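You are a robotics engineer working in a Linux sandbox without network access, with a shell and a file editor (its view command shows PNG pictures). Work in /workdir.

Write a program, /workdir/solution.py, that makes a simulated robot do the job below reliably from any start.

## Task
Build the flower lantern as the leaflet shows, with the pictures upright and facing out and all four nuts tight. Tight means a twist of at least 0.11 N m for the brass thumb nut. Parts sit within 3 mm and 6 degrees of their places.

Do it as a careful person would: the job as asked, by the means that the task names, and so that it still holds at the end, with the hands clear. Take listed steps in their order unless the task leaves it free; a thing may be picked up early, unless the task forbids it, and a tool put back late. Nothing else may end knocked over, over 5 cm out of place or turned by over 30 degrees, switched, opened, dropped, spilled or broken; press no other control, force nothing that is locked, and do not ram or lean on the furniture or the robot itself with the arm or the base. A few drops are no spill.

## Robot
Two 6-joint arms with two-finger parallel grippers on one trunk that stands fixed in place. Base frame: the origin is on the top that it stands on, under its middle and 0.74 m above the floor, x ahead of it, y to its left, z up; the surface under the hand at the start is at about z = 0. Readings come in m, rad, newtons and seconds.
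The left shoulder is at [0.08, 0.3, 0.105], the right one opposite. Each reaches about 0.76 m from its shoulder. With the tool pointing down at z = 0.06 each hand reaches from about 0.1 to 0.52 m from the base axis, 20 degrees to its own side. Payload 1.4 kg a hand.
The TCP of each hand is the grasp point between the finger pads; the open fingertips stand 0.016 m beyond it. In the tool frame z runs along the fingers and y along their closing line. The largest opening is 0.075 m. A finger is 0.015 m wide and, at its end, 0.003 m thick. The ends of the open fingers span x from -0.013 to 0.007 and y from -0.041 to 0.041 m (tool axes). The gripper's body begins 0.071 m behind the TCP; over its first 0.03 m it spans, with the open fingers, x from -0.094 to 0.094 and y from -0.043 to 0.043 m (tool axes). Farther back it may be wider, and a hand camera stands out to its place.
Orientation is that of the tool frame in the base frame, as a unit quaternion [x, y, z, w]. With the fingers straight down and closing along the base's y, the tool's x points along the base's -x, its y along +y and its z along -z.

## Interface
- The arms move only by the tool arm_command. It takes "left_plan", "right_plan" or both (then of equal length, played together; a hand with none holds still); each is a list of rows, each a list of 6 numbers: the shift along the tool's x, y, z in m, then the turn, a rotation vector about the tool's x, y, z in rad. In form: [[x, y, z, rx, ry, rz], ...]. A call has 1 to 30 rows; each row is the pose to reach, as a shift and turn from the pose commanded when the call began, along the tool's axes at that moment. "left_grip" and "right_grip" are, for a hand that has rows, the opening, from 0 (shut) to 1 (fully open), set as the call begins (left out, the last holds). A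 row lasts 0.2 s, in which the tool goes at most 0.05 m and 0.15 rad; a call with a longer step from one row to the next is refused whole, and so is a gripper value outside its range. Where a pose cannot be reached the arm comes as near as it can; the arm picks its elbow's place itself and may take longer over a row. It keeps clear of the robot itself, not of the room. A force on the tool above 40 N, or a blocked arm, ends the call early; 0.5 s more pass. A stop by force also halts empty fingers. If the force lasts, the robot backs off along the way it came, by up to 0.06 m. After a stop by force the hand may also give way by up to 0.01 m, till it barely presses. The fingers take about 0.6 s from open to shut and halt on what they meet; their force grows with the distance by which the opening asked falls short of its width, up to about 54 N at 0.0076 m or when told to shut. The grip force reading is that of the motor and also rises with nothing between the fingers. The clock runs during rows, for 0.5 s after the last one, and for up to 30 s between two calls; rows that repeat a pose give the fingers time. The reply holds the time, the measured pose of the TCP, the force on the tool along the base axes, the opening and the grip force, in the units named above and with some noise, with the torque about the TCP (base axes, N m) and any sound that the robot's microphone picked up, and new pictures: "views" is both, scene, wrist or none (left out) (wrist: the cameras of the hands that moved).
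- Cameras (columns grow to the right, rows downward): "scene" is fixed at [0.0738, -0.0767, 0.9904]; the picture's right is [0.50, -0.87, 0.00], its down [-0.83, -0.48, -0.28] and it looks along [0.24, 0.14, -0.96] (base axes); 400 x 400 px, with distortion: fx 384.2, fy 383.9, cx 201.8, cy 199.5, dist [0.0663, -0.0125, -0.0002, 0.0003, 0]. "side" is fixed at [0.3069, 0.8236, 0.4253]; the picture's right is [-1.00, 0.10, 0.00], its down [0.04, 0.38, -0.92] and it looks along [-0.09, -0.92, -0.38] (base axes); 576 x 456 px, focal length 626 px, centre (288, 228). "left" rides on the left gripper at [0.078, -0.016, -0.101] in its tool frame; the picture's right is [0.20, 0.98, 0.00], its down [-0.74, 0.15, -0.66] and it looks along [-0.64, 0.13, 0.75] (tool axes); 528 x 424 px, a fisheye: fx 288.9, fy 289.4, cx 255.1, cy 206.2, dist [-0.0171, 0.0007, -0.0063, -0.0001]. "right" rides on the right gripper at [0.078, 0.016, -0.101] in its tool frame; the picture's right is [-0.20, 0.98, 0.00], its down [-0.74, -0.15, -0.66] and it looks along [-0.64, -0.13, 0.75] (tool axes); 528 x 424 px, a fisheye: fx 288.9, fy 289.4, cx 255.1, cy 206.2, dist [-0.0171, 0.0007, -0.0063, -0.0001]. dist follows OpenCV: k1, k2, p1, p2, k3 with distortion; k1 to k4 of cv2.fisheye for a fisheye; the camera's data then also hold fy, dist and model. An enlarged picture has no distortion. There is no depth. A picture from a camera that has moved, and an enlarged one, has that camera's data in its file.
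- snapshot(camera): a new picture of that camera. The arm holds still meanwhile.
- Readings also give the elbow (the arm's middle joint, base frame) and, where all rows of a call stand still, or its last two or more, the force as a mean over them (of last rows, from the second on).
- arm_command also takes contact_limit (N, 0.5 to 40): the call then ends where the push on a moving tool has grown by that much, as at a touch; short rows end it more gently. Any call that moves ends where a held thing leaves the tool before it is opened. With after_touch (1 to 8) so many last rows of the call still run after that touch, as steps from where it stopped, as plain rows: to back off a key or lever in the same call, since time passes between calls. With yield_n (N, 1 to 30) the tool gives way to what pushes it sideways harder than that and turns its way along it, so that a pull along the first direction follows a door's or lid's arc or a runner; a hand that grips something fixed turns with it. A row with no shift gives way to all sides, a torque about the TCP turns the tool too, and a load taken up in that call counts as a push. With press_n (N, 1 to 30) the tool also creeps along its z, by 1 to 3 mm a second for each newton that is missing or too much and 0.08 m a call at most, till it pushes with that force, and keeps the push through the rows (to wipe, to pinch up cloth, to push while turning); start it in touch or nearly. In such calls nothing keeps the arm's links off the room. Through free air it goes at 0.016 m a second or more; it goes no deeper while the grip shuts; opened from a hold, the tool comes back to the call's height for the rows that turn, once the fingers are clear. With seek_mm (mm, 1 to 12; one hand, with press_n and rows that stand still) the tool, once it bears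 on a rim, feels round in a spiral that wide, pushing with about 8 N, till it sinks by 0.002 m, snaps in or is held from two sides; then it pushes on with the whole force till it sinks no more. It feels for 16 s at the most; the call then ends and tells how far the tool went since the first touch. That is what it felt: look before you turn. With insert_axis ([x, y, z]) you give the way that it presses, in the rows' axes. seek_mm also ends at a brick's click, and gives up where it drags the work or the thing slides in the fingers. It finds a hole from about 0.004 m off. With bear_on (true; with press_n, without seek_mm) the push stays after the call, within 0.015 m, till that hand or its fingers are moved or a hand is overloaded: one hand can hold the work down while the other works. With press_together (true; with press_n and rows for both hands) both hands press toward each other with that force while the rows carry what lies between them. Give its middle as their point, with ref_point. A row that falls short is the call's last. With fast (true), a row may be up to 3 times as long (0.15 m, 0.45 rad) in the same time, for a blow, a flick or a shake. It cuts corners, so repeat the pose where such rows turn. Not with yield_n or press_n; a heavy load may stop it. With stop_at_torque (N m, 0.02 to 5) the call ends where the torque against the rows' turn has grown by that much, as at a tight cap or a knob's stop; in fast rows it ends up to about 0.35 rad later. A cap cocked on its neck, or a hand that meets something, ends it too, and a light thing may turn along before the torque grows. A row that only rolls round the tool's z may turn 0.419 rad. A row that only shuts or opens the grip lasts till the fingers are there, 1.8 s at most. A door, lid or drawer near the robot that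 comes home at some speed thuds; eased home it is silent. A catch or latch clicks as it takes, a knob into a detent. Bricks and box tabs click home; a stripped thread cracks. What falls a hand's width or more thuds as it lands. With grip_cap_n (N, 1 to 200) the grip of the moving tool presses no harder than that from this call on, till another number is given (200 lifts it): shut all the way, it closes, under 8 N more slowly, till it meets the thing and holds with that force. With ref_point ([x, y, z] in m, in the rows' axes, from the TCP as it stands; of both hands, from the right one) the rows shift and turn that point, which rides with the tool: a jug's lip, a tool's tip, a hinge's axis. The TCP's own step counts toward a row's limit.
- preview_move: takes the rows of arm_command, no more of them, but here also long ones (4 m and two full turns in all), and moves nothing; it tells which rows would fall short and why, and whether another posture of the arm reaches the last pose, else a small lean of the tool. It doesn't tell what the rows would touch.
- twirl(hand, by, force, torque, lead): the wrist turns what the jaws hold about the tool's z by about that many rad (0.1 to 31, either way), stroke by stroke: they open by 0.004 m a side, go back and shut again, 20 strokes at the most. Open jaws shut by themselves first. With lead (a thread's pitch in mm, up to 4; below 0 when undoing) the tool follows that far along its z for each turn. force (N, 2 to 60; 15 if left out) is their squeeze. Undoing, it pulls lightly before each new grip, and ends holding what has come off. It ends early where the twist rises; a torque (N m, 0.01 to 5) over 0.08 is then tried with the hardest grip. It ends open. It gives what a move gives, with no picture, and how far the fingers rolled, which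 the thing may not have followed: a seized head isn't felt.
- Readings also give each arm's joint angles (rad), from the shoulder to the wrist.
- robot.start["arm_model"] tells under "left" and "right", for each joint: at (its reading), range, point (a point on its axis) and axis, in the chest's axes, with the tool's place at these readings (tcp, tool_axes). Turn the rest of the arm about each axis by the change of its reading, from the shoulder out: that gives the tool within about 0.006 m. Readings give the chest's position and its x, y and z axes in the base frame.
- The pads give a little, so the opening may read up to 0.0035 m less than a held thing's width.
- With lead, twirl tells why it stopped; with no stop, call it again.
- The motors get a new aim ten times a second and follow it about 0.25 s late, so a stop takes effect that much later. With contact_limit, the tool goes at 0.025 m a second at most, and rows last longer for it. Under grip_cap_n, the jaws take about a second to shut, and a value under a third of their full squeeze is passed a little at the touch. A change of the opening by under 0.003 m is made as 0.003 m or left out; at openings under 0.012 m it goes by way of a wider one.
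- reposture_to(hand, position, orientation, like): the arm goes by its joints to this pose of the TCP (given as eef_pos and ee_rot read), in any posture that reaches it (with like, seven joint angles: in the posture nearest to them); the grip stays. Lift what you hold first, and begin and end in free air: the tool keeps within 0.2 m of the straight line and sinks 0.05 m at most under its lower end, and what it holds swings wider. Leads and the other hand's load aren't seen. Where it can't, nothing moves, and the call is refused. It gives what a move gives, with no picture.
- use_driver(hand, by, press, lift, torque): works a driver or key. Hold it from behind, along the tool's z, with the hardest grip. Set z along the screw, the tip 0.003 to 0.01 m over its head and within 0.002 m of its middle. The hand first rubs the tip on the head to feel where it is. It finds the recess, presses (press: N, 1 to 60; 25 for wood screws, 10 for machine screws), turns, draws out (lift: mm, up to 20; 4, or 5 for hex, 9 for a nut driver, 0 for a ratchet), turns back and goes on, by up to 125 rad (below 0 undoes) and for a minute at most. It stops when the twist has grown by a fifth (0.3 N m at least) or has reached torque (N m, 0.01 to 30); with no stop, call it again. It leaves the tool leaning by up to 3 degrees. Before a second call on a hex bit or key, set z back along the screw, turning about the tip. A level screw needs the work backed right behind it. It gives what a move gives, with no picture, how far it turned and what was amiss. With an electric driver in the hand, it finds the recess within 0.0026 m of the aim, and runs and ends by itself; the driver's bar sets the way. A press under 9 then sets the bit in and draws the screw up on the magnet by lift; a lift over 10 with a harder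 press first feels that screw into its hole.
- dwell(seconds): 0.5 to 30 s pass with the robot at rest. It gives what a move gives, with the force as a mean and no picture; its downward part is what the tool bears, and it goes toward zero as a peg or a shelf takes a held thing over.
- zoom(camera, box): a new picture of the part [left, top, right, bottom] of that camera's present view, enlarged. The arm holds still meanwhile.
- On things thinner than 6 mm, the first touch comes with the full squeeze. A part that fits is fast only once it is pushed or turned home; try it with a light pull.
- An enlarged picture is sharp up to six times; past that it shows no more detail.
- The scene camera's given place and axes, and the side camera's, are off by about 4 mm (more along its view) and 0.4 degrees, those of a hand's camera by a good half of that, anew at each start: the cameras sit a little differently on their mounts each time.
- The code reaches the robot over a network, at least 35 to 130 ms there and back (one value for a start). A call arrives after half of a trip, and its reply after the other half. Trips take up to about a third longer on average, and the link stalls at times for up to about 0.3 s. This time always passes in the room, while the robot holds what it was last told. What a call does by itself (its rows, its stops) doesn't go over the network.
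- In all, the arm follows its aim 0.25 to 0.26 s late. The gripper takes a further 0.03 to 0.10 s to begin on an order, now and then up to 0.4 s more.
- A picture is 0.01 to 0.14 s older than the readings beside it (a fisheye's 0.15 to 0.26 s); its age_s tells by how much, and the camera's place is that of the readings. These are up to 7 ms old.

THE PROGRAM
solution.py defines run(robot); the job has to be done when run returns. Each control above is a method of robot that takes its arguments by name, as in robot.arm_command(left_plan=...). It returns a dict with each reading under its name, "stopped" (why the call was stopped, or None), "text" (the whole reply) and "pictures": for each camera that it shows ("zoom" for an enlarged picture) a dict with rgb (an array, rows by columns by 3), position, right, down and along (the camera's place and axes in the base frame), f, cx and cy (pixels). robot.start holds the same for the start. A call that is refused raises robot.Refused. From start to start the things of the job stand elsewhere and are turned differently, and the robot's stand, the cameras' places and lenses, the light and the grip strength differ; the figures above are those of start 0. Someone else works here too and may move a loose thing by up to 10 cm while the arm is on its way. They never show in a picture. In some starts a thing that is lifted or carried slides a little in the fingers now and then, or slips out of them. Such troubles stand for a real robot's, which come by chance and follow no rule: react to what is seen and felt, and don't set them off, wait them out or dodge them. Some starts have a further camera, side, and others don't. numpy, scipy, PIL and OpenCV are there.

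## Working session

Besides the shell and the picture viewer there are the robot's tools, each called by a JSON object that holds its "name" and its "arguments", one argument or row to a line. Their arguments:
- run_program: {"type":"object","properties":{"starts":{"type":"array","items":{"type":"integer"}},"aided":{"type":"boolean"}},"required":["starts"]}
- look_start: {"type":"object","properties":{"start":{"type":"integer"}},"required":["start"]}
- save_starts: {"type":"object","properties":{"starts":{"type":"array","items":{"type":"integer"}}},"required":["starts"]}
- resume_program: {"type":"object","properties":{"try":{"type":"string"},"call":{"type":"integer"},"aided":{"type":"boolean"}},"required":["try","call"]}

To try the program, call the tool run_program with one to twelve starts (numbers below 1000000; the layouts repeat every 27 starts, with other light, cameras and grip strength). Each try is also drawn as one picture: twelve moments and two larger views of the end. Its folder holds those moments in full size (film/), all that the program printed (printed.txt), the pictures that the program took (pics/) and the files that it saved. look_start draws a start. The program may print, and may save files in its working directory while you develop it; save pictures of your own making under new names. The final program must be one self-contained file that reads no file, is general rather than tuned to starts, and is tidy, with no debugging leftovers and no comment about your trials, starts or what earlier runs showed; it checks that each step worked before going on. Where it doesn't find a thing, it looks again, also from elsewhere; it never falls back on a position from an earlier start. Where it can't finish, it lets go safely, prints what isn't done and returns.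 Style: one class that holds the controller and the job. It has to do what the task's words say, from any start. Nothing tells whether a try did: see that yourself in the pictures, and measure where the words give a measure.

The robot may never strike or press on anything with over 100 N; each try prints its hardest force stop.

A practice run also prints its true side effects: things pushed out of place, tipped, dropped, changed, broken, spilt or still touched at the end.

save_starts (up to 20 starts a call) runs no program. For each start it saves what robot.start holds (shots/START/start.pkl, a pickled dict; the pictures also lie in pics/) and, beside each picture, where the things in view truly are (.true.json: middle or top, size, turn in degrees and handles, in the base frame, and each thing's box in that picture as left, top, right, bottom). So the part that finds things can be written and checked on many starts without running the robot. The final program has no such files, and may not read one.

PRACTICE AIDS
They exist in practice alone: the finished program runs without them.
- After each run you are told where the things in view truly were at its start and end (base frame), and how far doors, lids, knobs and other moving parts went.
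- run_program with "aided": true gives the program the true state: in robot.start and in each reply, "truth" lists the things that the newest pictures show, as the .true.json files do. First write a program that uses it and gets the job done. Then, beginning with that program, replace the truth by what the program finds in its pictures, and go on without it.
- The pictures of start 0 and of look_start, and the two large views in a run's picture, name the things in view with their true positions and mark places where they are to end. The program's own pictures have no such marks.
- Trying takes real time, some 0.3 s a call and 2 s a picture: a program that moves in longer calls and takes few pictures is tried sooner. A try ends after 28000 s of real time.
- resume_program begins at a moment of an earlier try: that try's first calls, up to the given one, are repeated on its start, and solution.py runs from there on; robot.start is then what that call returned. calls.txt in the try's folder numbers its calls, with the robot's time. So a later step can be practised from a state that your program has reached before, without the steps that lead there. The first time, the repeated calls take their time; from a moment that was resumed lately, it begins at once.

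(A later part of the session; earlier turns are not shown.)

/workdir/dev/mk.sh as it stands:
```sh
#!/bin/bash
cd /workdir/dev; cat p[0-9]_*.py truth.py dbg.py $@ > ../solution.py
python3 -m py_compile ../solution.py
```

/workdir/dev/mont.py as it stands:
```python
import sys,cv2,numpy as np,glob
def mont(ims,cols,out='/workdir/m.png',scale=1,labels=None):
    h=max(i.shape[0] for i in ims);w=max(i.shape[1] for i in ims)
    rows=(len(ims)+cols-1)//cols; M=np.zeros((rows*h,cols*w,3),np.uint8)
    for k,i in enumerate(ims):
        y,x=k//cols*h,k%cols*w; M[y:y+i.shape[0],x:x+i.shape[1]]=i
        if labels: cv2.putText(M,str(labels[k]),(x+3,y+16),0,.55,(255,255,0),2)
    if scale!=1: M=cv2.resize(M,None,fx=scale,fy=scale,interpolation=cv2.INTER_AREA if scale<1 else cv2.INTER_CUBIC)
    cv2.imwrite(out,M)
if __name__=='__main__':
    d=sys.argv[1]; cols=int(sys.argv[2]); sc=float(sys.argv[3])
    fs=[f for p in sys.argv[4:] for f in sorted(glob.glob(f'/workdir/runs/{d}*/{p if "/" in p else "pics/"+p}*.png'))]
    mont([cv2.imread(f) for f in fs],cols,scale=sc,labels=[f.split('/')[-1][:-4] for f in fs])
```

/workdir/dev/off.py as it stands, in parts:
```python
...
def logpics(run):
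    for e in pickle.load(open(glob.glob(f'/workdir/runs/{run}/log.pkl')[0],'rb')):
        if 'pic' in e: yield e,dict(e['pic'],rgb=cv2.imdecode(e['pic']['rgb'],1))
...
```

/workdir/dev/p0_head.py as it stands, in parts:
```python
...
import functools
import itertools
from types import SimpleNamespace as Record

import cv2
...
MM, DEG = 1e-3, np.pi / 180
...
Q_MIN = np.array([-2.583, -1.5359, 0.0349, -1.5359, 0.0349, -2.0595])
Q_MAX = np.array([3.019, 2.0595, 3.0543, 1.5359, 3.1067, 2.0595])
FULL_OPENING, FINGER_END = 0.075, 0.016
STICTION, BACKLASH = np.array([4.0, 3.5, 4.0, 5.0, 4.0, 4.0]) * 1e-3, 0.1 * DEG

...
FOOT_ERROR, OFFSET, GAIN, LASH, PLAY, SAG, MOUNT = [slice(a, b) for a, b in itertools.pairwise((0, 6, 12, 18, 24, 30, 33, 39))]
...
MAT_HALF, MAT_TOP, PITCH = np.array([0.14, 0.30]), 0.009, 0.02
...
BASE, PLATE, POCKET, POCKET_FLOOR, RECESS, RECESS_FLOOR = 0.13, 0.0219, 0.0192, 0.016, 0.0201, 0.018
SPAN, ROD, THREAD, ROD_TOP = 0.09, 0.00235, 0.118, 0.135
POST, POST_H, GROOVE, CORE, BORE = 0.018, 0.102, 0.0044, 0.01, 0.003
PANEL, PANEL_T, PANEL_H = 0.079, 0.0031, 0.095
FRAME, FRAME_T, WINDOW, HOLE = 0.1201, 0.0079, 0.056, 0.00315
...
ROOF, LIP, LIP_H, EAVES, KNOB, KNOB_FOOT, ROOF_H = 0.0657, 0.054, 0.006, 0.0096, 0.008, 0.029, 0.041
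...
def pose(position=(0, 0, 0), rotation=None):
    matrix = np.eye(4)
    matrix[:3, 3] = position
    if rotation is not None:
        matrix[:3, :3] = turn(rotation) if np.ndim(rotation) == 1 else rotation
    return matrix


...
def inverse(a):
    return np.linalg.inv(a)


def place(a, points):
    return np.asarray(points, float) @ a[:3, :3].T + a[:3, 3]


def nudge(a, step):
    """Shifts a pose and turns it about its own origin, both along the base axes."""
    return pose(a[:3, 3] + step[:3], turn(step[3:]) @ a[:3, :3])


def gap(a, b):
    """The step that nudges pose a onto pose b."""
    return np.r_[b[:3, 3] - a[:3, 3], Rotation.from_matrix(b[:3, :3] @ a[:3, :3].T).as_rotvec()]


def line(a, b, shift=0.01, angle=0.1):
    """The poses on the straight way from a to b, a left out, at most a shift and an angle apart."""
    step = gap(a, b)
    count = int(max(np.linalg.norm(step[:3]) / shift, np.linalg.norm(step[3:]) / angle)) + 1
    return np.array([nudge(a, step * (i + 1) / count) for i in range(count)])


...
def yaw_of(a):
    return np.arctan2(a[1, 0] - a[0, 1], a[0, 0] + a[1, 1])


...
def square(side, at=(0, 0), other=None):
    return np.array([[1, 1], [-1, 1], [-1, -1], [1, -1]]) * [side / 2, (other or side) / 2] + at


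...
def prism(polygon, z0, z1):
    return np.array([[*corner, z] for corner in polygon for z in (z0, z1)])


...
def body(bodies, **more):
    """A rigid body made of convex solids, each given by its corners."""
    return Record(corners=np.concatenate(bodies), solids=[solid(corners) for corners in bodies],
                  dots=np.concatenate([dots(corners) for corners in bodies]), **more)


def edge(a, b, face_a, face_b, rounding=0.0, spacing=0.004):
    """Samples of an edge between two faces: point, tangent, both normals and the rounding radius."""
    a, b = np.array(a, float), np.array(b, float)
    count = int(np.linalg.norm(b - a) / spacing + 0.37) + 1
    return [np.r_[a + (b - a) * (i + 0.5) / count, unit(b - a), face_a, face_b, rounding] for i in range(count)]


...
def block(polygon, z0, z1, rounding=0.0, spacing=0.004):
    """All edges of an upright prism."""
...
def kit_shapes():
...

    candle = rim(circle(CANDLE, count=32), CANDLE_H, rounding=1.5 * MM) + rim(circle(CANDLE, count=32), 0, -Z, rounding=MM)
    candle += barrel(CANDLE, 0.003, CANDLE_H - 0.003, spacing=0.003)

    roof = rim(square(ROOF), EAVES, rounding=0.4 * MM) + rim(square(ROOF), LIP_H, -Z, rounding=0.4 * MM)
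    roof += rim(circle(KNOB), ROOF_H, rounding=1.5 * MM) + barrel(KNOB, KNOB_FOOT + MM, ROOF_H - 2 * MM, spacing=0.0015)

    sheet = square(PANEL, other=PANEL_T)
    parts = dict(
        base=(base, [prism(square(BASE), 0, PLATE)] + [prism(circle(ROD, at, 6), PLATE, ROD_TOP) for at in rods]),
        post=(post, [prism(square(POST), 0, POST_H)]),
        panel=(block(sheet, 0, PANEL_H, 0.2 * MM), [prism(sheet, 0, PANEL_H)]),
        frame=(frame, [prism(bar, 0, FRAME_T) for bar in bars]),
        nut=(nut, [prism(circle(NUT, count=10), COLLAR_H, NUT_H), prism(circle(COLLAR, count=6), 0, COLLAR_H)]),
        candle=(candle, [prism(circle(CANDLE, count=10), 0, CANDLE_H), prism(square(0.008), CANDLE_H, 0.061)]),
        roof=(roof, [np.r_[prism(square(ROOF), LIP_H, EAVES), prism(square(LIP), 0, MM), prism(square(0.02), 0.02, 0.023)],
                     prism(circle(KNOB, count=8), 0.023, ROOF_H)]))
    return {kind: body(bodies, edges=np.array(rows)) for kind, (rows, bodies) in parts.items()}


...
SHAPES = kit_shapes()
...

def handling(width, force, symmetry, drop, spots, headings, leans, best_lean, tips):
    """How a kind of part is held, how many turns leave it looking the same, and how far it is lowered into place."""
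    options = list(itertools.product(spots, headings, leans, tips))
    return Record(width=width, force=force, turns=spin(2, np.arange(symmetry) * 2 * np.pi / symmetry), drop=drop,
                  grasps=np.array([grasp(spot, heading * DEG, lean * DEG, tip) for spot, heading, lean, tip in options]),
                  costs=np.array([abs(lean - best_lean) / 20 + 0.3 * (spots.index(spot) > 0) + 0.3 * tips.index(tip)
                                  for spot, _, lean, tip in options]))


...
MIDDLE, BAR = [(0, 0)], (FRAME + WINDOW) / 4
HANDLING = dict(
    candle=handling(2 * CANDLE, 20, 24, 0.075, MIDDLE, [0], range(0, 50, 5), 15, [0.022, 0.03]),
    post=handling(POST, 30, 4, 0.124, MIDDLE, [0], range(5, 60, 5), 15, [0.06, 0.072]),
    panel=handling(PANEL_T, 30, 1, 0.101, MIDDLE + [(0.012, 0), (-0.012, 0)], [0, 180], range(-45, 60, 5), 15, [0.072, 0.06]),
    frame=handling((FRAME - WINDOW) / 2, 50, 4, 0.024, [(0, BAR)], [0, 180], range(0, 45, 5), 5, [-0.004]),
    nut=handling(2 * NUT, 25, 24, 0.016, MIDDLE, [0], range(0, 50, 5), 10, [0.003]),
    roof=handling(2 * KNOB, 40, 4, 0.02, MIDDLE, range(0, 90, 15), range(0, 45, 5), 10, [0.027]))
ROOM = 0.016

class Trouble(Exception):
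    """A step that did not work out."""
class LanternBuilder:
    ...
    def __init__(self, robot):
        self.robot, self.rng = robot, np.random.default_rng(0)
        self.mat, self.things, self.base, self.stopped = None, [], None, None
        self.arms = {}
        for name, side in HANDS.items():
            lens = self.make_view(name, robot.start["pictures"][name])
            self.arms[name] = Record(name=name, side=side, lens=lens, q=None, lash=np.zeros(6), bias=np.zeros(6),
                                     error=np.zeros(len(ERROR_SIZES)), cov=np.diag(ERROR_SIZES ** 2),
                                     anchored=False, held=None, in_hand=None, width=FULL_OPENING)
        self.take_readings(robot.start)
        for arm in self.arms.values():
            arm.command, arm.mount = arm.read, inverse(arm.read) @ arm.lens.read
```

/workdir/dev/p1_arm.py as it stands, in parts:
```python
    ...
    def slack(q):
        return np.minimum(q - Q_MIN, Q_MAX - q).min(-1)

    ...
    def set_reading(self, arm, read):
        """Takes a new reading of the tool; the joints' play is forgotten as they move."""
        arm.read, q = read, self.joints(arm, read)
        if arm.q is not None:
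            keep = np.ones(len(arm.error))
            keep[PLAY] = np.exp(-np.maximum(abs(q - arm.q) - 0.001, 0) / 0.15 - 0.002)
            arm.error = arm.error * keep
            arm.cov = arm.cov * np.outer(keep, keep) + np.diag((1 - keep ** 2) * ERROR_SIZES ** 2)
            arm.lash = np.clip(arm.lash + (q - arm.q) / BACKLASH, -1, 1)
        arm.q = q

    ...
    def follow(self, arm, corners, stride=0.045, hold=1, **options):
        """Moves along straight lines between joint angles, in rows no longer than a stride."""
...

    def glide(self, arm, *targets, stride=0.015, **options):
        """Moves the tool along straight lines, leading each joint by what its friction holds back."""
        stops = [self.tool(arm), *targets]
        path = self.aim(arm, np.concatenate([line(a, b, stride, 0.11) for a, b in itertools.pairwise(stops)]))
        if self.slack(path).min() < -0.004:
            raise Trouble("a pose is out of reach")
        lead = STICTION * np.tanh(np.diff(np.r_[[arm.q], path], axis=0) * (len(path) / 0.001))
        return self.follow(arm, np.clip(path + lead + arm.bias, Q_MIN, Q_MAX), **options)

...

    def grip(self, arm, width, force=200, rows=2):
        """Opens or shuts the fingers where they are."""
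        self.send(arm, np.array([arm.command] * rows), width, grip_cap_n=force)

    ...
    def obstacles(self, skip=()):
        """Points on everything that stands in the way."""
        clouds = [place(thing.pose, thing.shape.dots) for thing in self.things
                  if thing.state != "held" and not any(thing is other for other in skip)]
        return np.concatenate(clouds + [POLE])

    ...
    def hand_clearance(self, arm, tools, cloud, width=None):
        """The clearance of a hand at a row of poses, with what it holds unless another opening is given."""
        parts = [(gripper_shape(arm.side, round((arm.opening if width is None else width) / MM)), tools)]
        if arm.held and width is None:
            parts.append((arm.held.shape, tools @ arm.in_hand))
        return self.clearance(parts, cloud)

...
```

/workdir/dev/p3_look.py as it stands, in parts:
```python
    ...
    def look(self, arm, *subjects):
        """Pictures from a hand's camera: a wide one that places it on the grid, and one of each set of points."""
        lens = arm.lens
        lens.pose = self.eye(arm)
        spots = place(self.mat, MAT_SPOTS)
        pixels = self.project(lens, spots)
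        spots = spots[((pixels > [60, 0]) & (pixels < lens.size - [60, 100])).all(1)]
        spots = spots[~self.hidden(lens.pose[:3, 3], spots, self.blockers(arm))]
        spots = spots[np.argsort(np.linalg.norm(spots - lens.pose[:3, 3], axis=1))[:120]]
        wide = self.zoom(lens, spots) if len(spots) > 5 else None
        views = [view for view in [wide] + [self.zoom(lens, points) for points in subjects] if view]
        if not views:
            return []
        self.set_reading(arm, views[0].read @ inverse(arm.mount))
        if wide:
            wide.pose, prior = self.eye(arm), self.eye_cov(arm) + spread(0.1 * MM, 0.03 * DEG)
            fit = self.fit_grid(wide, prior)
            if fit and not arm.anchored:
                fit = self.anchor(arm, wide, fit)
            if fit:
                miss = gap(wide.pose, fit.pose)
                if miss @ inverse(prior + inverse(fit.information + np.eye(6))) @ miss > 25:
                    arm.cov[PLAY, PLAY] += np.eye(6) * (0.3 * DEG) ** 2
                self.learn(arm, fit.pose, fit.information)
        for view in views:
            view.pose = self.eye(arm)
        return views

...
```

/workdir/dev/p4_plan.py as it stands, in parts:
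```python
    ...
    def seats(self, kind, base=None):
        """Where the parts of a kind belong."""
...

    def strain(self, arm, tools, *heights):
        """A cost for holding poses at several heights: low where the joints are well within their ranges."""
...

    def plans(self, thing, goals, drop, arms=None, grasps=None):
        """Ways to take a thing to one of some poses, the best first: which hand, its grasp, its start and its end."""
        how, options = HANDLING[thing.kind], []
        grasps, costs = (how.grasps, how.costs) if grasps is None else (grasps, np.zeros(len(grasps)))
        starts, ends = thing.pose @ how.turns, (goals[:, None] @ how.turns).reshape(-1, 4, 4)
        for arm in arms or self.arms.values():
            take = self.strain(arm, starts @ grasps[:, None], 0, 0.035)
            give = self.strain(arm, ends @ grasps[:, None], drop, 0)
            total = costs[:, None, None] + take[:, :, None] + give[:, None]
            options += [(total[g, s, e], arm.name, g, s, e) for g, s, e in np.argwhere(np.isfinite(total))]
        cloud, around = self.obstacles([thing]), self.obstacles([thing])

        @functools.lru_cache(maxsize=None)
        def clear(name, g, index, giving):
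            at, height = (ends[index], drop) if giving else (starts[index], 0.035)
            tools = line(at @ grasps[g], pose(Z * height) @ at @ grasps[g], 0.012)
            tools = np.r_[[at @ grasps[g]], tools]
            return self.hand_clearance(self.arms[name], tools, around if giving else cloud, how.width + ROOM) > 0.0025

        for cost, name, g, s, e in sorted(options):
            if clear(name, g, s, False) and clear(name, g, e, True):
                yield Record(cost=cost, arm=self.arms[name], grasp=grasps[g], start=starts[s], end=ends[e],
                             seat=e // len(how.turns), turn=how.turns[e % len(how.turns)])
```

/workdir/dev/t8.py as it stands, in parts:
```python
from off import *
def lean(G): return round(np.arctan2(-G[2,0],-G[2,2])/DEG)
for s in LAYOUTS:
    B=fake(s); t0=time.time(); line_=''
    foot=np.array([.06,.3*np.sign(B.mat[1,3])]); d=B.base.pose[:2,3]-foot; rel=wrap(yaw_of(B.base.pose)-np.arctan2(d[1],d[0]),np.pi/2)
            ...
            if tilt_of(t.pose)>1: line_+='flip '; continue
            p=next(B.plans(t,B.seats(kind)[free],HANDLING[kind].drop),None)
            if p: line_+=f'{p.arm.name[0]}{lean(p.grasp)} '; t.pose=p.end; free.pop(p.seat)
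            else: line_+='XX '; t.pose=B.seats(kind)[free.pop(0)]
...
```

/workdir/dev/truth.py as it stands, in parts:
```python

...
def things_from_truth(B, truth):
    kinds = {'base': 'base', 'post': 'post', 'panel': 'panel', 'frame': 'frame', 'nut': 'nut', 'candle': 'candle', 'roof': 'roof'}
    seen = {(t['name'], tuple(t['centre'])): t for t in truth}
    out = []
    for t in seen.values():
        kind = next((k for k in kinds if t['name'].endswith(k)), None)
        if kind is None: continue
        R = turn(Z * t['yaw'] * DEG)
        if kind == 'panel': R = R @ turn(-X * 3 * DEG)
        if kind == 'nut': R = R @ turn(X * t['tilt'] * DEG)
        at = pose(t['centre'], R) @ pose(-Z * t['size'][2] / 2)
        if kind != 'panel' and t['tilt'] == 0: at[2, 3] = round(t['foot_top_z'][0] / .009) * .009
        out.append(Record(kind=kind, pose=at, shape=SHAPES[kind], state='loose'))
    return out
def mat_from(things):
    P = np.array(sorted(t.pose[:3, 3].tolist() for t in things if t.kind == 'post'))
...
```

```bash
cd /workdir/dev; python3 t9.py
```

```text
noise sd [ 0.9  1.1  1.2  0.9  0.9  0.9] std [ 2.1  0.5  0.7  0.7  0.7  0.5]
rand q [ 9.   4.  11.8 -2.   3.3  1.9] aim-q [ 2.5  2.5 -4.3  2.3  3.1  0.7] true-model [-2.1 -0.1  1.1 -1.4 -0.3 -0. ] creep [ 0.5  3.2 -3.1  2.3 -0.5 -0.2]
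rand q [ 5.7  4.  -7.6  6.2 -9.8  0.4] aim-q [-1.4 -5.1 -2.7  1.  -3.7 -2.1] true-model [ 1.5 -0.7  1.3 -0.8  0.7  0.3] creep [ 1.6  2.5 -2.8  1.6 -1.7 -2.5]
ramp q [-11.8  -9.2 -13.7 -10.6 -10.4 -15.5] aim-q [-2.2 -4.8 -0.3 -3.4 -3.6  1.5] true-model [ 1.2  2.3  0.   1.8  0.  -0.6] creep [ 1.9 -0.3 -3.5 -0.2  0.8  1.3]
ramp q [ -8.8  -8.6 -14.3  -9.8 -10.1 -14.3] aim-q [-2.7 -2.9  2.8 -1.7 -1.4  2.8] true-model [-1.7 -0.2  0.6 -0.2 -0.2 -0.8] creep [ 0.   1.3 -1.1  0.7 -1.   0.3]
ramp q [ -9.9 -11.7  -7.4 -11.4 -10.  -15.2] aim-q [ 0.9  2.7 -1.6  2.4  1.   6.2] true-model [-0.9  0.4 -0.5  0.5 -0.5 -0.1] creep [ 0.8  1.5 -1.8  1.5 -0.  -0.8]
ramp q [-9.1 -5.6 -8.5 -6.  -9.3 -6.9] aim-q [ 2.6 -0.9  2.  -0.5  2.8  0.4] true-model [-1.4  0.3 -0.9  0.9 -0.8 -0.7] creep [ 0.8  1.7 -0.8  0.4  0.7  0. ]
ramp q [-4.7 -6.  -7.1 -6.5 -5.5 -4.8] aim-q [ 0.7  2.   3.1  2.5  1.5  0.8] true-model [-1.9  0.6 -1.6  1.3 -1.  -0. ] creep [ 0.8  2.5 -0.8  0.8 -0.7  0.4]
ramp q [-5.3 -4.1 -4.6 -4.7 -6.3 -5. ] aim-q [ 3.8  2.6  3.1  3.2  4.8  3.5] true-model [-1.2  0.  -0.1 -0.4 -0.   0.2] creep [ 0.9  2.6 -2.1  2.5  0.5  0.7]
ramp q [-0.4  1.1 -1.2  1.7 -1.8 -1.8] aim-q [ 1.4 -0.1  2.2 -0.7  2.8  2.8] true-model [-2.1  1.2 -1.7  0.6 -1.   0. ] creep [ 0.4  1.7 -0.9  1.5  0.3 -1.3]
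ramp q [ 1.2  2.7  2.8  0.6  0.5 -2.1] aim-q [ 2.3  0.8  0.7  2.9  3.   5.6] true-model [-1.8 -0.4 -0.3  0.8 -1.   0.2] creep [-0.2  2.4 -1.2  0.4 -0.   0.5]
ramp q [ 4.7  7.1  2.9  4.2  2.4  2.7] aim-q [ 1.3 -1.1  3.1  1.8  3.6  3.3] true-model [-2.8 -0.7  0.2  0.  -0.8 -0.3] creep [ 0.5  1.4 -0.1 -0.4 -0.3  0.9]
ramp q [ 8.3  8.1  9.8  6.6  5.2  4. ] aim-q [ 0.2  0.4 -1.3  1.9  3.3  4.5] true-model [-2.4  0.2  0.1 -0.5 -0.8 -0.3] creep [-1.6  1.3 -1.8  1.6 -3.7 -1.4]
ramp q [ 12.5   9.3   9.6   6.3   9.4  14.4] aim-q [-1.5  1.7  1.4  4.7  1.6 -3.4] true-model [-2.3 -0.6  0.4 -0.3 -1.  -0.2] creep [ 0.5  3.1 -3.4  2.3 -0.6 -0.7]
ramp q [ 15.1  17.1   9.5  12.9  12.7  15.5] aim-q [-1.6 -3.6  4.   0.6  0.8 -2. ] true-model [-2.7  0.1  0.1 -1.1 -1.3 -0.8] creep [ 2.3  0.8 -0.4  0.4  1.6  3.1]
ramp q [ 13.8  17.    9.7  13.   12.7  15.3] aim-q [ 0.2 -3.   4.3  1.   1.3 -1.3] true-model [-1.4  0.3 -0.1 -1.  -1.3 -0.6] creep [ 2.4  1.1 -0.6  0.6  1.7  2.4]
ramp q [ 13.5  17.2   8.8  13.9  12.1  15.3] aim-q [-2.  -5.7  2.7 -2.4 -0.6 -3.8] true-model [-1.1 -0.1  0.6 -1.3 -0.7 -0.8] creep [ 2.3  1.7 -1.4  1.   1.1  2.5]
ramp q [ 11.1  12.9   8.9  11.1  11.5  13.9] aim-q [-2.1 -3.9  0.1 -2.1 -2.5 -4.9] true-model [ 1.3 -0.4  0.   0.1 -0.1  0.3] creep [ 1.   3.6 -2.1  0.9 -0.   0.3]
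ramp q [ 10.2  11.4   6.1  10.6  11.4  12.2] aim-q [-3.7 -4.9  0.4 -4.1 -4.9 -5.7] true-model [ 1.8 -0.1 -0.3  0.3 -0.2  0.1] creep [-1.2  2.3 -1.1  0.3 -1.5 -0.2]
ramp q [  9.2  10.1   4.8   9.9  11.   11.1] aim-q [-5.2 -6.1 -0.8 -5.9 -7.  -7.1] true-model [ 2.7  0.4 -1.1  0.9  0.2  0.5] creep [ 0.2  2.4 -2.3  0.9 -0.2 -0.9]
ramp q [ 0.8  6.7  1.3  7.4  6.5  5.8] aim-q [ 0.7 -5.2  0.2 -5.9 -5.  -4.3] true-model [ 2.8 -0.1  0.4 -0.2  0.7  0.6] creep [-0.7  1.4 -1.6  1.  -0.1  0.6]
ramp q [-0.1 -0.3  2.   1.1  2.2 -1.7] aim-q [-0.9 -0.7 -3.  -2.1 -3.2  0.7] true-model [ 2.   0.4 -0.5  0.2  0.6  0.2] creep [ 0.8  2.8 -2.6  2.   0.5 -0.6]
ramp q [-1.4 -0.7 -2.8  1.1 -0.6 -3.6] aim-q [-2.1 -2.8 -0.7 -4.6 -2.9  0.1] true-model [ 2.  -0.1  1.1 -1.   0.6 -0.2] creep [ 0.7  2.1 -2.2  2.3  0.9  0.6]
ramp q [-2.  -0.3 -4.6 -1.5 -0.2 -4.1] aim-q [-4.  -5.7 -1.4 -4.5 -5.8 -1.9] true-model [ 2.4 -0.3  0.5  0.2  0.2  0.3] creep [-1.1  2.5 -2.1  1.6 -0.3 -0.9]
ramp q [-6.  -4.3 -4.  -5.8 -4.9 -5.7] aim-q [-2.5 -4.2 -4.5 -2.7 -3.6 -2.8] true-model [ 2.1 -0.  -0.2  0.8  0.7 -0.5] creep [-0.2  2.5 -0.7 -0.1 -0.2 -0.2]
ramp q [-7.7 -6.8 -8.9 -8.1 -7.6 -6.6] aim-q [-3.3 -4.2 -2.1 -2.9 -3.4 -4.4] true-model [ 2.5  0.2  0.7 -0.7  0.6 -0.2] creep [-0.4  2.  -2.3  1.9  0.9  0.3]
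ramp q [-15.4 -11.  -13.3 -12.1 -11.7 -13.9] aim-q [ 1.9 -2.5 -0.2 -1.4 -1.8  0.4] true-model [ 1.6  0.3 -0.1  0.1  0.6  0.5] creep [ 1.9  2.9 -3.6  3.   1.3  0.7]
back q [ 1.  -0.3  1.   0.2 -1.4 -2.1] aim-q [ 3.  -3.7  3.  -4.2 -2.6  6.1] true-model [-2.8 -0.3 -0.1  0.4  1.  -0.8] creep [-0.7  3.7 -2.9  2.2 -1.9  0.7]
back q [-3.4  2.2 -4.3  3.7 -0.7 -5. ] aim-q [-0.6  1.8  0.3 -7.7 -3.3  1. ] true-model [ 2.2 -0.4  0.9 -0.4  1.1 -0.1] creep [ 0.9  2.  -2.5  2.   0.5  1.1]
back q [-4.9 -0.1 -4.8  5.1 -1.5 -6.1] aim-q [ 0.9 -3.9  0.8 -1.1 -2.5  2.1] true-model [ 2.4  0.2  0.5 -0.5  1.2  0.2] creep [-2.1  0.1 -2.5  1.9 -2.6 -1.2]
back q [-3.6 -0.7  6.1 -2.8  0.1 -3. ] aim-q [-0.4 -3.3 -2.1  6.8 -4.1 -1. ] true-model [ 1.9 -0.1 -0.4  0.1  0.6 -0.2] creep [ 1.2  2.6 -1.1  1.2  1.  -0.4]
back q [-2.4  2.2  1.6 -0.2  2.6 -5.3] aim-q [ 6.4 -6.2  2.4  4.2 -6.6  1.3] true-model [-2.3  0.5 -1.   0.4  0.7  0.3] creep [-0.5  2.1 -0.6  0.8 -0.6 -1.1]
back q [-0.2  1.3 -4.2  2.6  0.5 -0.2] aim-q [-3.8 -5.3  0.2 -6.6 -4.5  4.2] true-model [ 3.  -0.   1.1 -0.9  0.9  0. ] creep [ 1.5  2.8 -3.6  3.   2.1  1.2]
back q [ 4.3 -2.3 -0.7  6.9  3.5  4.4] aim-q [ -8.3   6.3   4.7 -10.9  -7.5  -0.4] true-model [ 2.5 -0.9  1.3 -0.6  0.  -0.6] creep [ 1.2  2.8 -2.5  1.3  1.3 -0.4]
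back q [-3.8 -4.1  6.5 -2.3  0.  -7. ] aim-q [ -0.2   0.1 -10.5  -1.7  -4.    3. ] true-model [ 2.3 -0.4  1.1 -0.7  0.7  0.2] creep [-1.7  3.1 -2.6  1.6  0.4 -0.6]
0 0.5:-1.9/1.08 1.0:-2.1/0.78 2.0:-2.2/0.52 3.0:-2.3/0.63 4.0:-2.2/0.85 6.0:-2.1/1.16 9.0:-2.0/1.47 | aim-q -0.41 1.74
1 0.5:-0.2/0.49 1.0:-0.1/0.49 2.0:-0.2/0.49 3.0:-0.2/0.49 4.0:-0.2/0.49 6.0:-0.2/0.48 9.0:-0.2/0.48 | aim-q -0.02 0.51
2 0.5:-0.4/0.62 1.0:-0.4/0.63 2.0:-0.4/0.65 3.0:-0.3/0.66 4.0:-0.3/0.67 6.0:-0.3/0.68 9.0:-0.3/0.70 | aim-q -0.02 0.72
3 0.5:-0.2/0.64 1.0:-0.2/0.65 2.0:-0.1/0.66 3.0:-0.1/0.66 4.0:-0.1/0.66 6.0:-0.1/0.65 9.0:-0.2/0.65 | aim-q 0.02 0.66
4 0.5:-0.6/0.39 1.0:-0.6/0.37 2.0:-0.6/0.43 3.0:-0.5/0.46 4.0:-0.5/0.48 6.0:-0.6/0.49 9.0:-0.6/0.53 | aim-q -0.13 0.49
5 0.5:-0.2/0.42 1.0:-0.2/0.42 2.0:-0.2/0.42 3.0:-0.2/0.43 4.0:-0.2/0.43 6.0:-0.2/0.44 9.0:-0.2/0.45 | aim-q 0.0 0.46
```

```bash
cd /workdir/dev; python3 - <<'EOF'
from off import *
ims=[];lab=[]
for e,p in logpics('007_start3'):
    if any(k in e['tag'] for k in('frame','stand','roof','right nut')):
        im=p['rgb'][...,::-1]
        ims.append(im[::-1,::-1] if e['tag'][:4] in('left','righ') else im); lab.append(e['tag'])
mont([np.ascontiguousarray(i) for i in ims],4,scale=.7,labels=lab); print(lab)
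EOF
```

```text
['right nut', 'right nut', 'right nut', 'right frame', 'right frame', 'right roof', 'right roof', 'side roof']
```

View /workdir/m.png

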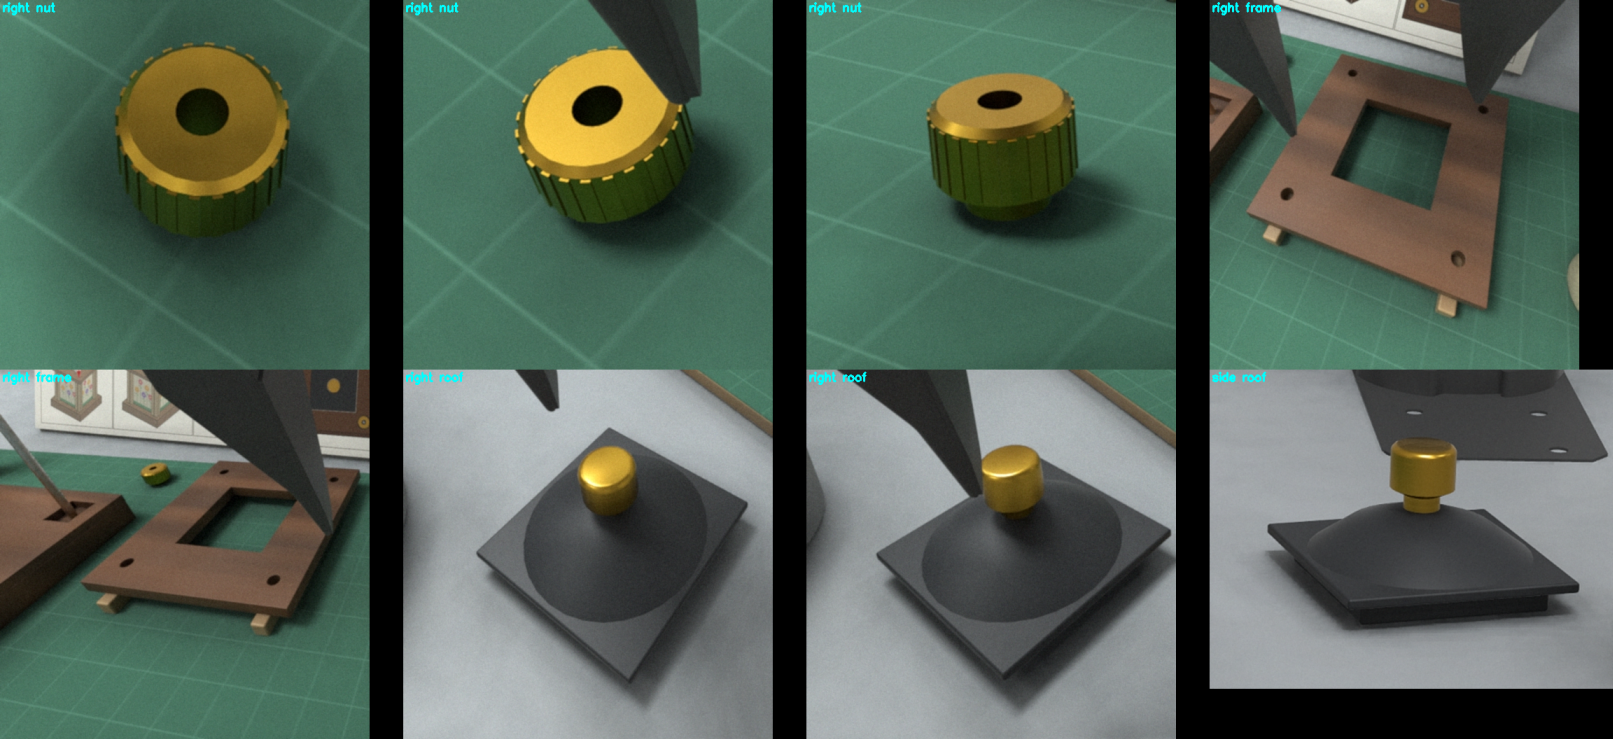

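```bash
cd /workdir/dev
python3 - <<'EOF'
import re
s=open('p1_arm.py').read()
s=s.replace("""            arm.lash = np.clip(arm.lash + (q - arm.q) / BACKLASH, -1, 1)""","""            arm.lash = np.clip(arm.lash + (q - arm.q) / np.maximum(-arm.error[LASH], BACKLASH), -1, 1)""")
old=s[s.index("    def glide("):s.index("    def grip(")]
new='''    def glide(self, arm, *targets, stride=0.015, lead=1.0, **options):
        """Moves the tool along straight lines, leading each joint by what its backlash and friction hold back."""
        stops = [self.tool(arm), *targets]
        path = self.aim(arm, np.concatenate([line(a, b, stride, 0.11) for a, b in itertools.pairwise(stops)]))
        if self.slack(path).min() < -0.004:
            raise Trouble("a pose is out of reach")
        way = np.tanh((np.diff(np.r_[[arm.q], path], axis=0) * (len(path) / 0.0015)) ** 3)
        arm.goal = path[-1] + (arm.lash - way[-1]) * arm.error[LASH]
        path += (arm.lash - way) * arm.error[LASH] + lead * STICTION * way + arm.bias
        return self.follow(arm, np.clip(path, Q_MIN, Q_MAX), **options)

    def settle(self, arm, target, points=((0, 0, 0),), within=0.3 * MM, tries=12):
        """Repeats a move till some points of the tool frame are where they should be. Returns how far off they are."""
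        for attempt in range(tries + 1):
            off = np.linalg.norm((place(self.tool(arm), points) - place(target, points)) * [1, 1, 0.3], axis=1).max()
            if off < within * (1 + attempt / tries) or attempt == tries:
                return off
            self.glide(arm, target, lead=0.6)
            arm.bias = np.clip(arm.bias + 0.3 * np.clip(arm.goal - arm.q, -0.005, 0.005), -0.03, 0.03)

'''
s=s.replace(old,new); open('p1_arm.py','w').write(s)

s=open('p0_head.py').read()
s=s.replace("* 1e-3, 0.1 * DEG","* 1e-3, 0.05 * DEG").replace("import itertools\n","import itertools\nimport time\n")
s=s.replace("anchored=False, held=None","anchored=False, looks=0, held=None")
s=s.replace("ROOM = 0.016","ROOM = 0.012")
s=s.replace("""    return {kind: body(""","""    parts["stand"] = (block(square(0.09, other=0.022), 0, 0.012), [prism(square(0.09, other=0.022), 0, 0.012)])
    parts["rails"] = ([], [prism(square(0.008, (s * SPAN / 2, 0), 0.14), 0, 0.0085) for s in (1, -1)])
    return {kind: body(""")
s=s.replace("panel=(block(sheet, 0, PANEL_H, 0.2 * MM),","panel=(panel,")
s=s.replace("""    parts = dict(
""","""    panel = block(sheet, 0, PANEL_H, 0.2 * MM)
    for end, (z, face) in itertools.product((1, -1), ((0, -Z), (PANEL_H, Z))):
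        panel += edge([end * PANEL / 2, -MM, z], [end * PANEL / 2, MM, z], end * X, face, 0.2 * MM, 0.4 * MM)
    parts = dict(
""")
open('p0_head.py','w').write(s)

s=open('p3_look.py').read()
s=s.replace("""        lens = arm.lens
        lens.pose""","""        time.sleep(0.25)
        lens = arm.lens
        lens.pose""")
s=s.replace("""        self.set_reading(arm, views[0].read @ inverse(arm.mount))""","""        arm.looks += 1
        arm.mount = nudge(arm.mount, gap(arm.mount, inverse(arm.read) @ views[0].read) / arm.looks)
        self.set_reading(arm, views[0].read @ inverse(arm.mount))""")
open('p3_look.py','w').write(s)

s=open('p4_plan.py').read()
old=s[s.index("    def plans("):]
new='''    def plan(self, thing, goals, drop, grasps=None):
        """The best way to take a thing to one of some poses: which hand, its grasp, its start and its end; or None."""
        how, options = HANDLING[thing.kind], []
        grasps, costs = (how.grasps, how.costs) if grasps is None else grasps
        starts, ends = thing.pose @ how.turns, (goals[:, None] @ how.turns).reshape(-1, 4, 4)
        for arm in self.arms.values():
            take = self.strain(arm, starts @ grasps[:, None], 0, how.rise)
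            give = self.strain(arm, ends @ grasps[:, None], drop, 0)
            total = costs[:, None, None] + take[:, :, None] + give[:, None] + 0.7 * (not arm.anchored)
            options += [(total[g, s, e], arm.name, g, s, e) for g, s, e in np.argwhere(np.isfinite(total))]
        cloud, best = self.obstacles([thing]), None

        @functools.lru_cache(maxsize=None)
        def crowding(name, g, index, giving):
            tool = (ends if giving else starts)[index] @ grasps[g]
            return self.crowding(self.arms[name], tool, drop if giving else how.rise, cloud, how.width + ROOM)

        for cost, name, g, s, e in sorted(options):
            if best and cost >= best.cost:
                break
            for index, giving in ((s, False), (e, True)):
                cost += crowding(name, g, index, giving) if np.isfinite(cost) else 0
            if cost < (best.cost if best else np.inf):
                best = Record(cost=cost, arm=self.arms[name], grasp=grasps[g], start=starts[s], end=ends[e],
                              seat=e // len(how.turns))
        return best

    def crowding(self, arm, tool, height, cloud, width):
        """A cost for how near an open hand comes to things as it rises from a pose."""
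        room = self.hand_clearance(arm, np.r_[[tool], line(tool, pose(Z * height) @ tool, 0.012)], cloud, width)
        return max(0.0, 0.006 / room - 0.75) if room > 0.002 else np.inf
'''
s=s.replace(old,new); open('p4_plan.py','w').write(s)

s=open('p0_head.py').read()
s=s.replace("def handling(width, force, symmetry, drop, spots","def handling(width, force, symmetry, rise, gates, play, spots")
s=s.replace('''    """How a kind of part is held, how many turns leave it looking the same, and how far it is lowered into place."""''','''    """How a kind of part is held and put in place.

    symmetry: how many turns leave it looking the same; rise: how far the fingers must rise to be clear of it;
    gates: the heights over its seat at which it enters something; play: how far off it may be there.
    """''')
s=s.replace("/ symmetry), drop=drop,","/ symmetry),\n                  rise=rise, gates=gates, play=play, drop=gates[0] + 0.007,")
s=s.replace("20, 24, 0.075,","20, 24, 0.05, [PLATE - RECESS_FLOOR], MM,")
s=s.replace("30, 4, 0.124,","30, 4, 0.052, [ROD_TOP - POCKET_FLOOR, PLATE - POCKET_FLOOR], MM,")
s=s.replace("30, 1, 0.101, MIDDLE","40, 1, 0.04, [POCKET_FLOOR + POST_H - PLATE], 0.6 * MM,\n                   MIDDLE")
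s=s.replace("50, 4, 0.024, [(0","50, 4, 0.03, [ROD_TOP - POCKET_FLOOR - POST_H], MM,\n                   [(0")
s=s.replace("25, 24, 0.016,","25, 24, 0.03, [ROD_TOP - POCKET_FLOOR - POST_H - FRAME_T], 0.6 * MM,\n                 ")
s=s.replace("40, 4, 0.02,","40, 4, 0.03, [LIP_H], MM,")
open('p0_head.py','w').write(s)

s=open('truth.py').read()
s=s.replace("""    return out
""","""    for t in list(out):
        if t.kind == 'panel': out.append(Record(kind='stand', pose=pose([*t.pose[:2, 3], MAT_TOP], Z * yaw_of(t.pose)), shape=SHAPES['stand'], state='fixed'))
    out.append(Record(kind='rails', pose=mat_from(out) @ pose([.06, -.16, 0], Z * np.pi / 2), shape=SHAPES['rails'], state='fixed'))
    return out
""")
open('truth.py','w').write(s)
s=open('t8.py').read()
s=s.replace("next(B.plans(t,B.seats(kind)[free],HANDLING[kind].drop),None)","B.plan(t,B.seats(kind)[free],HANDLING[kind].drop)").replace("{lean(p.grasp)} '","{lean(p.grasp)}/{p.cost:.1f} '").replace("t0=time.time();","t0=time.time(); B.arms['left'].anchored=B.arms['right'].anchored=True;")
open('t8.py','w').write(s)
EOF
sed -n '/^COUNTS/,/^ROOM/p' p0_head.py; python3 t8.py
```

```text
COUNTS = dict(base=1, candle=1, post=4, panel=4, frame=1, nut=4, roof=1)
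MIDDLE, BAR = [(0, 0)], (FRAME + WINDOW) / 4
HANDLING = dict(
    candle=handling(2 * CANDLE, 20, 24, 0.05, [PLATE - RECESS_FLOOR], MM, MIDDLE, [0], range(0, 50, 5), 15, [0.022, 0.03]),
    post=handling(POST, 30, 4, 0.052, [ROD_TOP - POCKET_FLOOR, PLATE - POCKET_FLOOR], MM, MIDDLE, [0], range(5, 60, 5), 15, [0.06, 0.072]),
    panel=handling(PANEL_T, 40, 1, 0.04, [POCKET_FLOOR + POST_H - PLATE], 0.6 * MM,
                   MIDDLE + [(0.012, 0), (-0.012, 0)], [0, 180], range(-45, 60, 5), 15, [0.072, 0.06]),
    frame=handling((FRAME - WINDOW) / 2, 50, 4, 0.03, [ROD_TOP - POCKET_FLOOR - POST_H], MM,
                   [(0, BAR)], [0, 180], range(0, 45, 5), 5, [-0.004]),
    nut=handling(2 * NUT, 25, 24, 0.03, [ROD_TOP - POCKET_FLOOR - POST_H - FRAME_T], 0.6 * MM,
                  MIDDLE, [0], range(0, 50, 5), 10, [0.003]),
    roof=handling(2 * KNOB, 40, 4, 0.03, [LIP_H], MM, MIDDLE, range(0, 90, 15), range(0, 45, 5), 10, [0.027]))
ROOM = 0.012
 0 r 0.35 rel  38  cand:r20/0.5  post:l25/1.2 l25/1.3 l25/1.3 l30/1.5  pane:l20/2.0 l20/2.4 l25/2.7 l30/3.2  fram:l10/1.2  nut:l10/2.2 l15/2.5 l15/2.6 XX  roof:l15/0.8  3.8
 1 r 0.38 rel   9  cand:r20/0.6  post:r20/1.0 r25/1.1 r25/1.1 r30/1.2  pane:r25/1.0 XX XX XX  fram:r10/0.9  nut:r10/2.1 r10/2.3 r20/3.0 r20/2.8  roof:r15/0.8  2.4
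 2 r 0.39 rel  17  cand:r20/0.6  post:l20/1.0 l25/1.1 l25/1.1 l30/1.3  pane:l25/2.0 l20/1.9 XX XX  fram:l20/1.5  nut:l10/2.1 flip l20/2.4 r25/2.8  roof:l20/0.9  3.3
 3 r 0.32 rel  38  cand:r20/0.5  post:l25/1.2 l25/1.3 l25/1.3 l30/1.4  pane:l20/2.0 l20/2.4 l20/2.4 l30/3.1  fram:l5/1.1  nut:l10/2.2 l45/3.9 l10/2.3 l20/3.6  roof:l10/0.7  3.8
 4 r 0.26 rel -41  cand:r20/0.5  post:l20/1.1 l25/1.2 l25/1.3 l25/2.1  pane:l20/2.1 l20/2.0 l20/2.3 XX  fram:l10/1.1  nut:l10/2.3 l10/2.3 l10/2.5 l20/2.5  roof:l10/0.6  4.9
 5 r 0.32 rel  38  cand:l20/0.6  post:l25/1.2 l25/1.3 l25/1.3 l30/1.4  pane:l20/2.0 l20/2.4 l20/2.4 l30/3.1  fram:l15/1.5  nut:l10/2.3 r40/3.5 l10/2.3 r15/2.8  roof:l15/0.8  4.1
 6 r 0.39 rel  32  cand:r25/0.7  post:l25/1.2 l25/1.2 l30/1.4 l35/1.7  pane:l20/1.9 l25/2.6 l25/3.4 XX  fram:l15/1.3  nut:l10/2.2 l20/2.5 l15/2.7 l20/2.8  roof:l15/1.0  3.3
 7 r 0.38 rel  21  cand:r25/0.7  post:l20/1.1 l25/1.1 l30/1.3 l30/1.8  pane:l20/2.0 l20/2.4 XX XX  fram:l10/1.2  nut:l10/2.2 l20/2.4 l20/2.8 r45/4.1  roof:l15/0.8  2.9
 8 r 0.31 rel -12  cand:r20/0.6  post:r20/1.0 r20/1.0 r20/1.1 r25/1.1  pane:r20/1.0 XX XX XX  fram:r10/0.9  nut:r10/2.2 r10/2.2 r10/2.4 r10/2.9  roof:r10/0.6  3.2
 9 r 0.39 rel -12  cand:r20/0.6  post:r20/1.0 r25/1.1 r25/1.2 r30/1.3  pane:r25/1.2 XX XX XX  fram:r10/1.0  nut:r10/2.3 r10/2.2 r45/3.4 XX  roof:r15/0.9  2.1
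10 r 0.31 rel  -9  cand:r20/0.6  post:r20/1.0 r20/1.0 r20/1.0 r25/1.0  pane:r20/1.0 XX XX XX  fram:r5/0.8  nut:flip r10/2.1 r10/2.2 r40/4.9  roof:r10/0.7  2.5
11 r 0.34 rel -23  cand:r20/0.6  post:r20/1.1 r25/1.1 r25/1.3 r30/1.3  pane:r25/1.2 l45/2.3 XX XX  fram:r10/0.9  nut:r40/3.4 r10/2.3 r10/2.9 r15/3.1  roof:r15/0.7  2.6
12 r 0.30 rel  38  cand:r20/0.5  post:l20/1.1 l25/1.3 l25/1.3 l25/1.3  pane:l20/1.9 l20/2.5 l20/2.5 l25/2.7  fram:l5/1.0  nut:l10/2.2 l10/2.2 l10/2.5 r20/2.7  roof:l15/0.7  3.7
13 r 0.37 rel -28  cand:r20/0.5  post:r20/1.1 r25/1.1 r25/1.3 r30/1.4  pane:r25/1.4 r30/2.2 XX XX  fram:r10/1.1  nut:r10/2.3 r10/2.4 r40/3.4 r20/2.7  roof:r15/0.7  2.4
14 r 0.39 rel  -2  cand:r20/0.7  post:r20/1.0 r20/1.0 r30/1.2 r30/1.2  pane:r25/1.1 XX XX XX  fram:r15/1.0  nut:r10/2.1 r10/2.2 r20/2.7 r20/3.1  roof:r15/0.9  2.5
16 r 0.31 rel   8  cand:r20/0.7  post:r20/0.9 r20/0.9 r20/0.9 r25/1.0  pane:r20/1.0 XX XX XX  fram:r5/0.8  nut:r10/2.0 r40/3.7 XX r10/2.7  roof:r10/0.7  2.4
17 r 0.34 rel -36  cand:r20/0.5  post:l25/1.2 l25/1.2 l25/1.4 l30/1.4  pane:l20/2.3 l20/2.1 l25/2.1 XX  fram:l5/1.3  nut:l10/2.2 l10/2.3 l10/2.3 l20/2.7  roof:l15/0.7  4.5
18 r 0.32 rel  13  cand:r20/0.7  post:l20/0.9 l20/0.9 l20/1.0 l25/1.0  pane:l20/1.5 l20/1.9 XX XX  fram:l10/1.2  nut:l10/2.1 flip l20/2.5 l15/2.8  roof:l10/0.7  3.6
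19 r 0.35 rel  43  cand:r20/0.5  post:l25/1.2 l25/1.3 l25/1.3 l35/1.6  pane:l20/1.9 l20/2.2 l30/2.8 XX  fram:l10/1.3  nut:l10/2.3 l15/2.6 l10/2.4 r40/3.6  roof:r30/1.4  3.7
20 r 0.36 rel  33  cand:l20/0.6  post:l25/1.1 l25/1.1 l30/1.4 l30/1.4  pane:l20/1.8 l25/2.6 l20/3.2 XX  fram:r25/3.9  nut:l10/2.3 flip l20/2.5 l20/2.6  roof:l15/0.8  3.5
21 r 0.31 rel  -9  cand:r20/0.6  post:r20/1.0 r20/1.0 r20/1.0 r25/1.0  pane:r20/1.0 XX XX XX  fram:r5/0.8  nut:r10/2.1 r10/2.2 r10/2.5 r45/4.5  roof:r10/0.7  3.1
22 r 0.37 rel  -1  cand:r20/0.7  post:r20/1.0 r20/1.0 r25/1.2 r25/1.2  pane:r25/1.0 l45/2.2 XX XX  fram:r10/0.9  nut:r15/2.3 flip r10/2.2 r20/2.6  roof:r15/0.7  2.7
23 r 0.32 rel -10  cand:r20/0.7  post:r20/1.0 r20/1.0 r20/1.0 r25/1.1  pane:r20/1.0 XX XX XX  fram:r5/0.8  nut:r10/2.1 r10/2.2 r45/3.9 r10/2.5  roof:r10/0.7  2.9
24 r 0.36 rel -24  cand:r20/0.6  post:r20/1.1 r25/1.2 r25/1.3 r30/1.4  pane:r25/1.2 l45/2.4 XX XX  fram:r10/0.9  nut:r10/2.3 r10/2.8 r45/5.3 XX  roof:r15/0.8  2.5
25 r 0.28 rel -22  cand:r20/0.6  post:l20/1.0 l20/1.1 l25/1.1 l25/1.2  pane:l20/2.0 l15/1.8 l30/3.8 XX  fram:l5/1.0  nut:l10/2.3 l5/2.7 r15/2.7 l20/2.5  roof:l10/0.7  4.0
26 r 0.34 rel -10  cand:r20/0.7  post:r20/0.9 r25/1.0 r20/1.0 r25/1.1  pane:r20/1.1 XX XX XX  fram:r10/0.9  nut:r10/2.1 r10/2.2 r15/2.5 r20/2.6  roof:r15/0.7  2.9
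```

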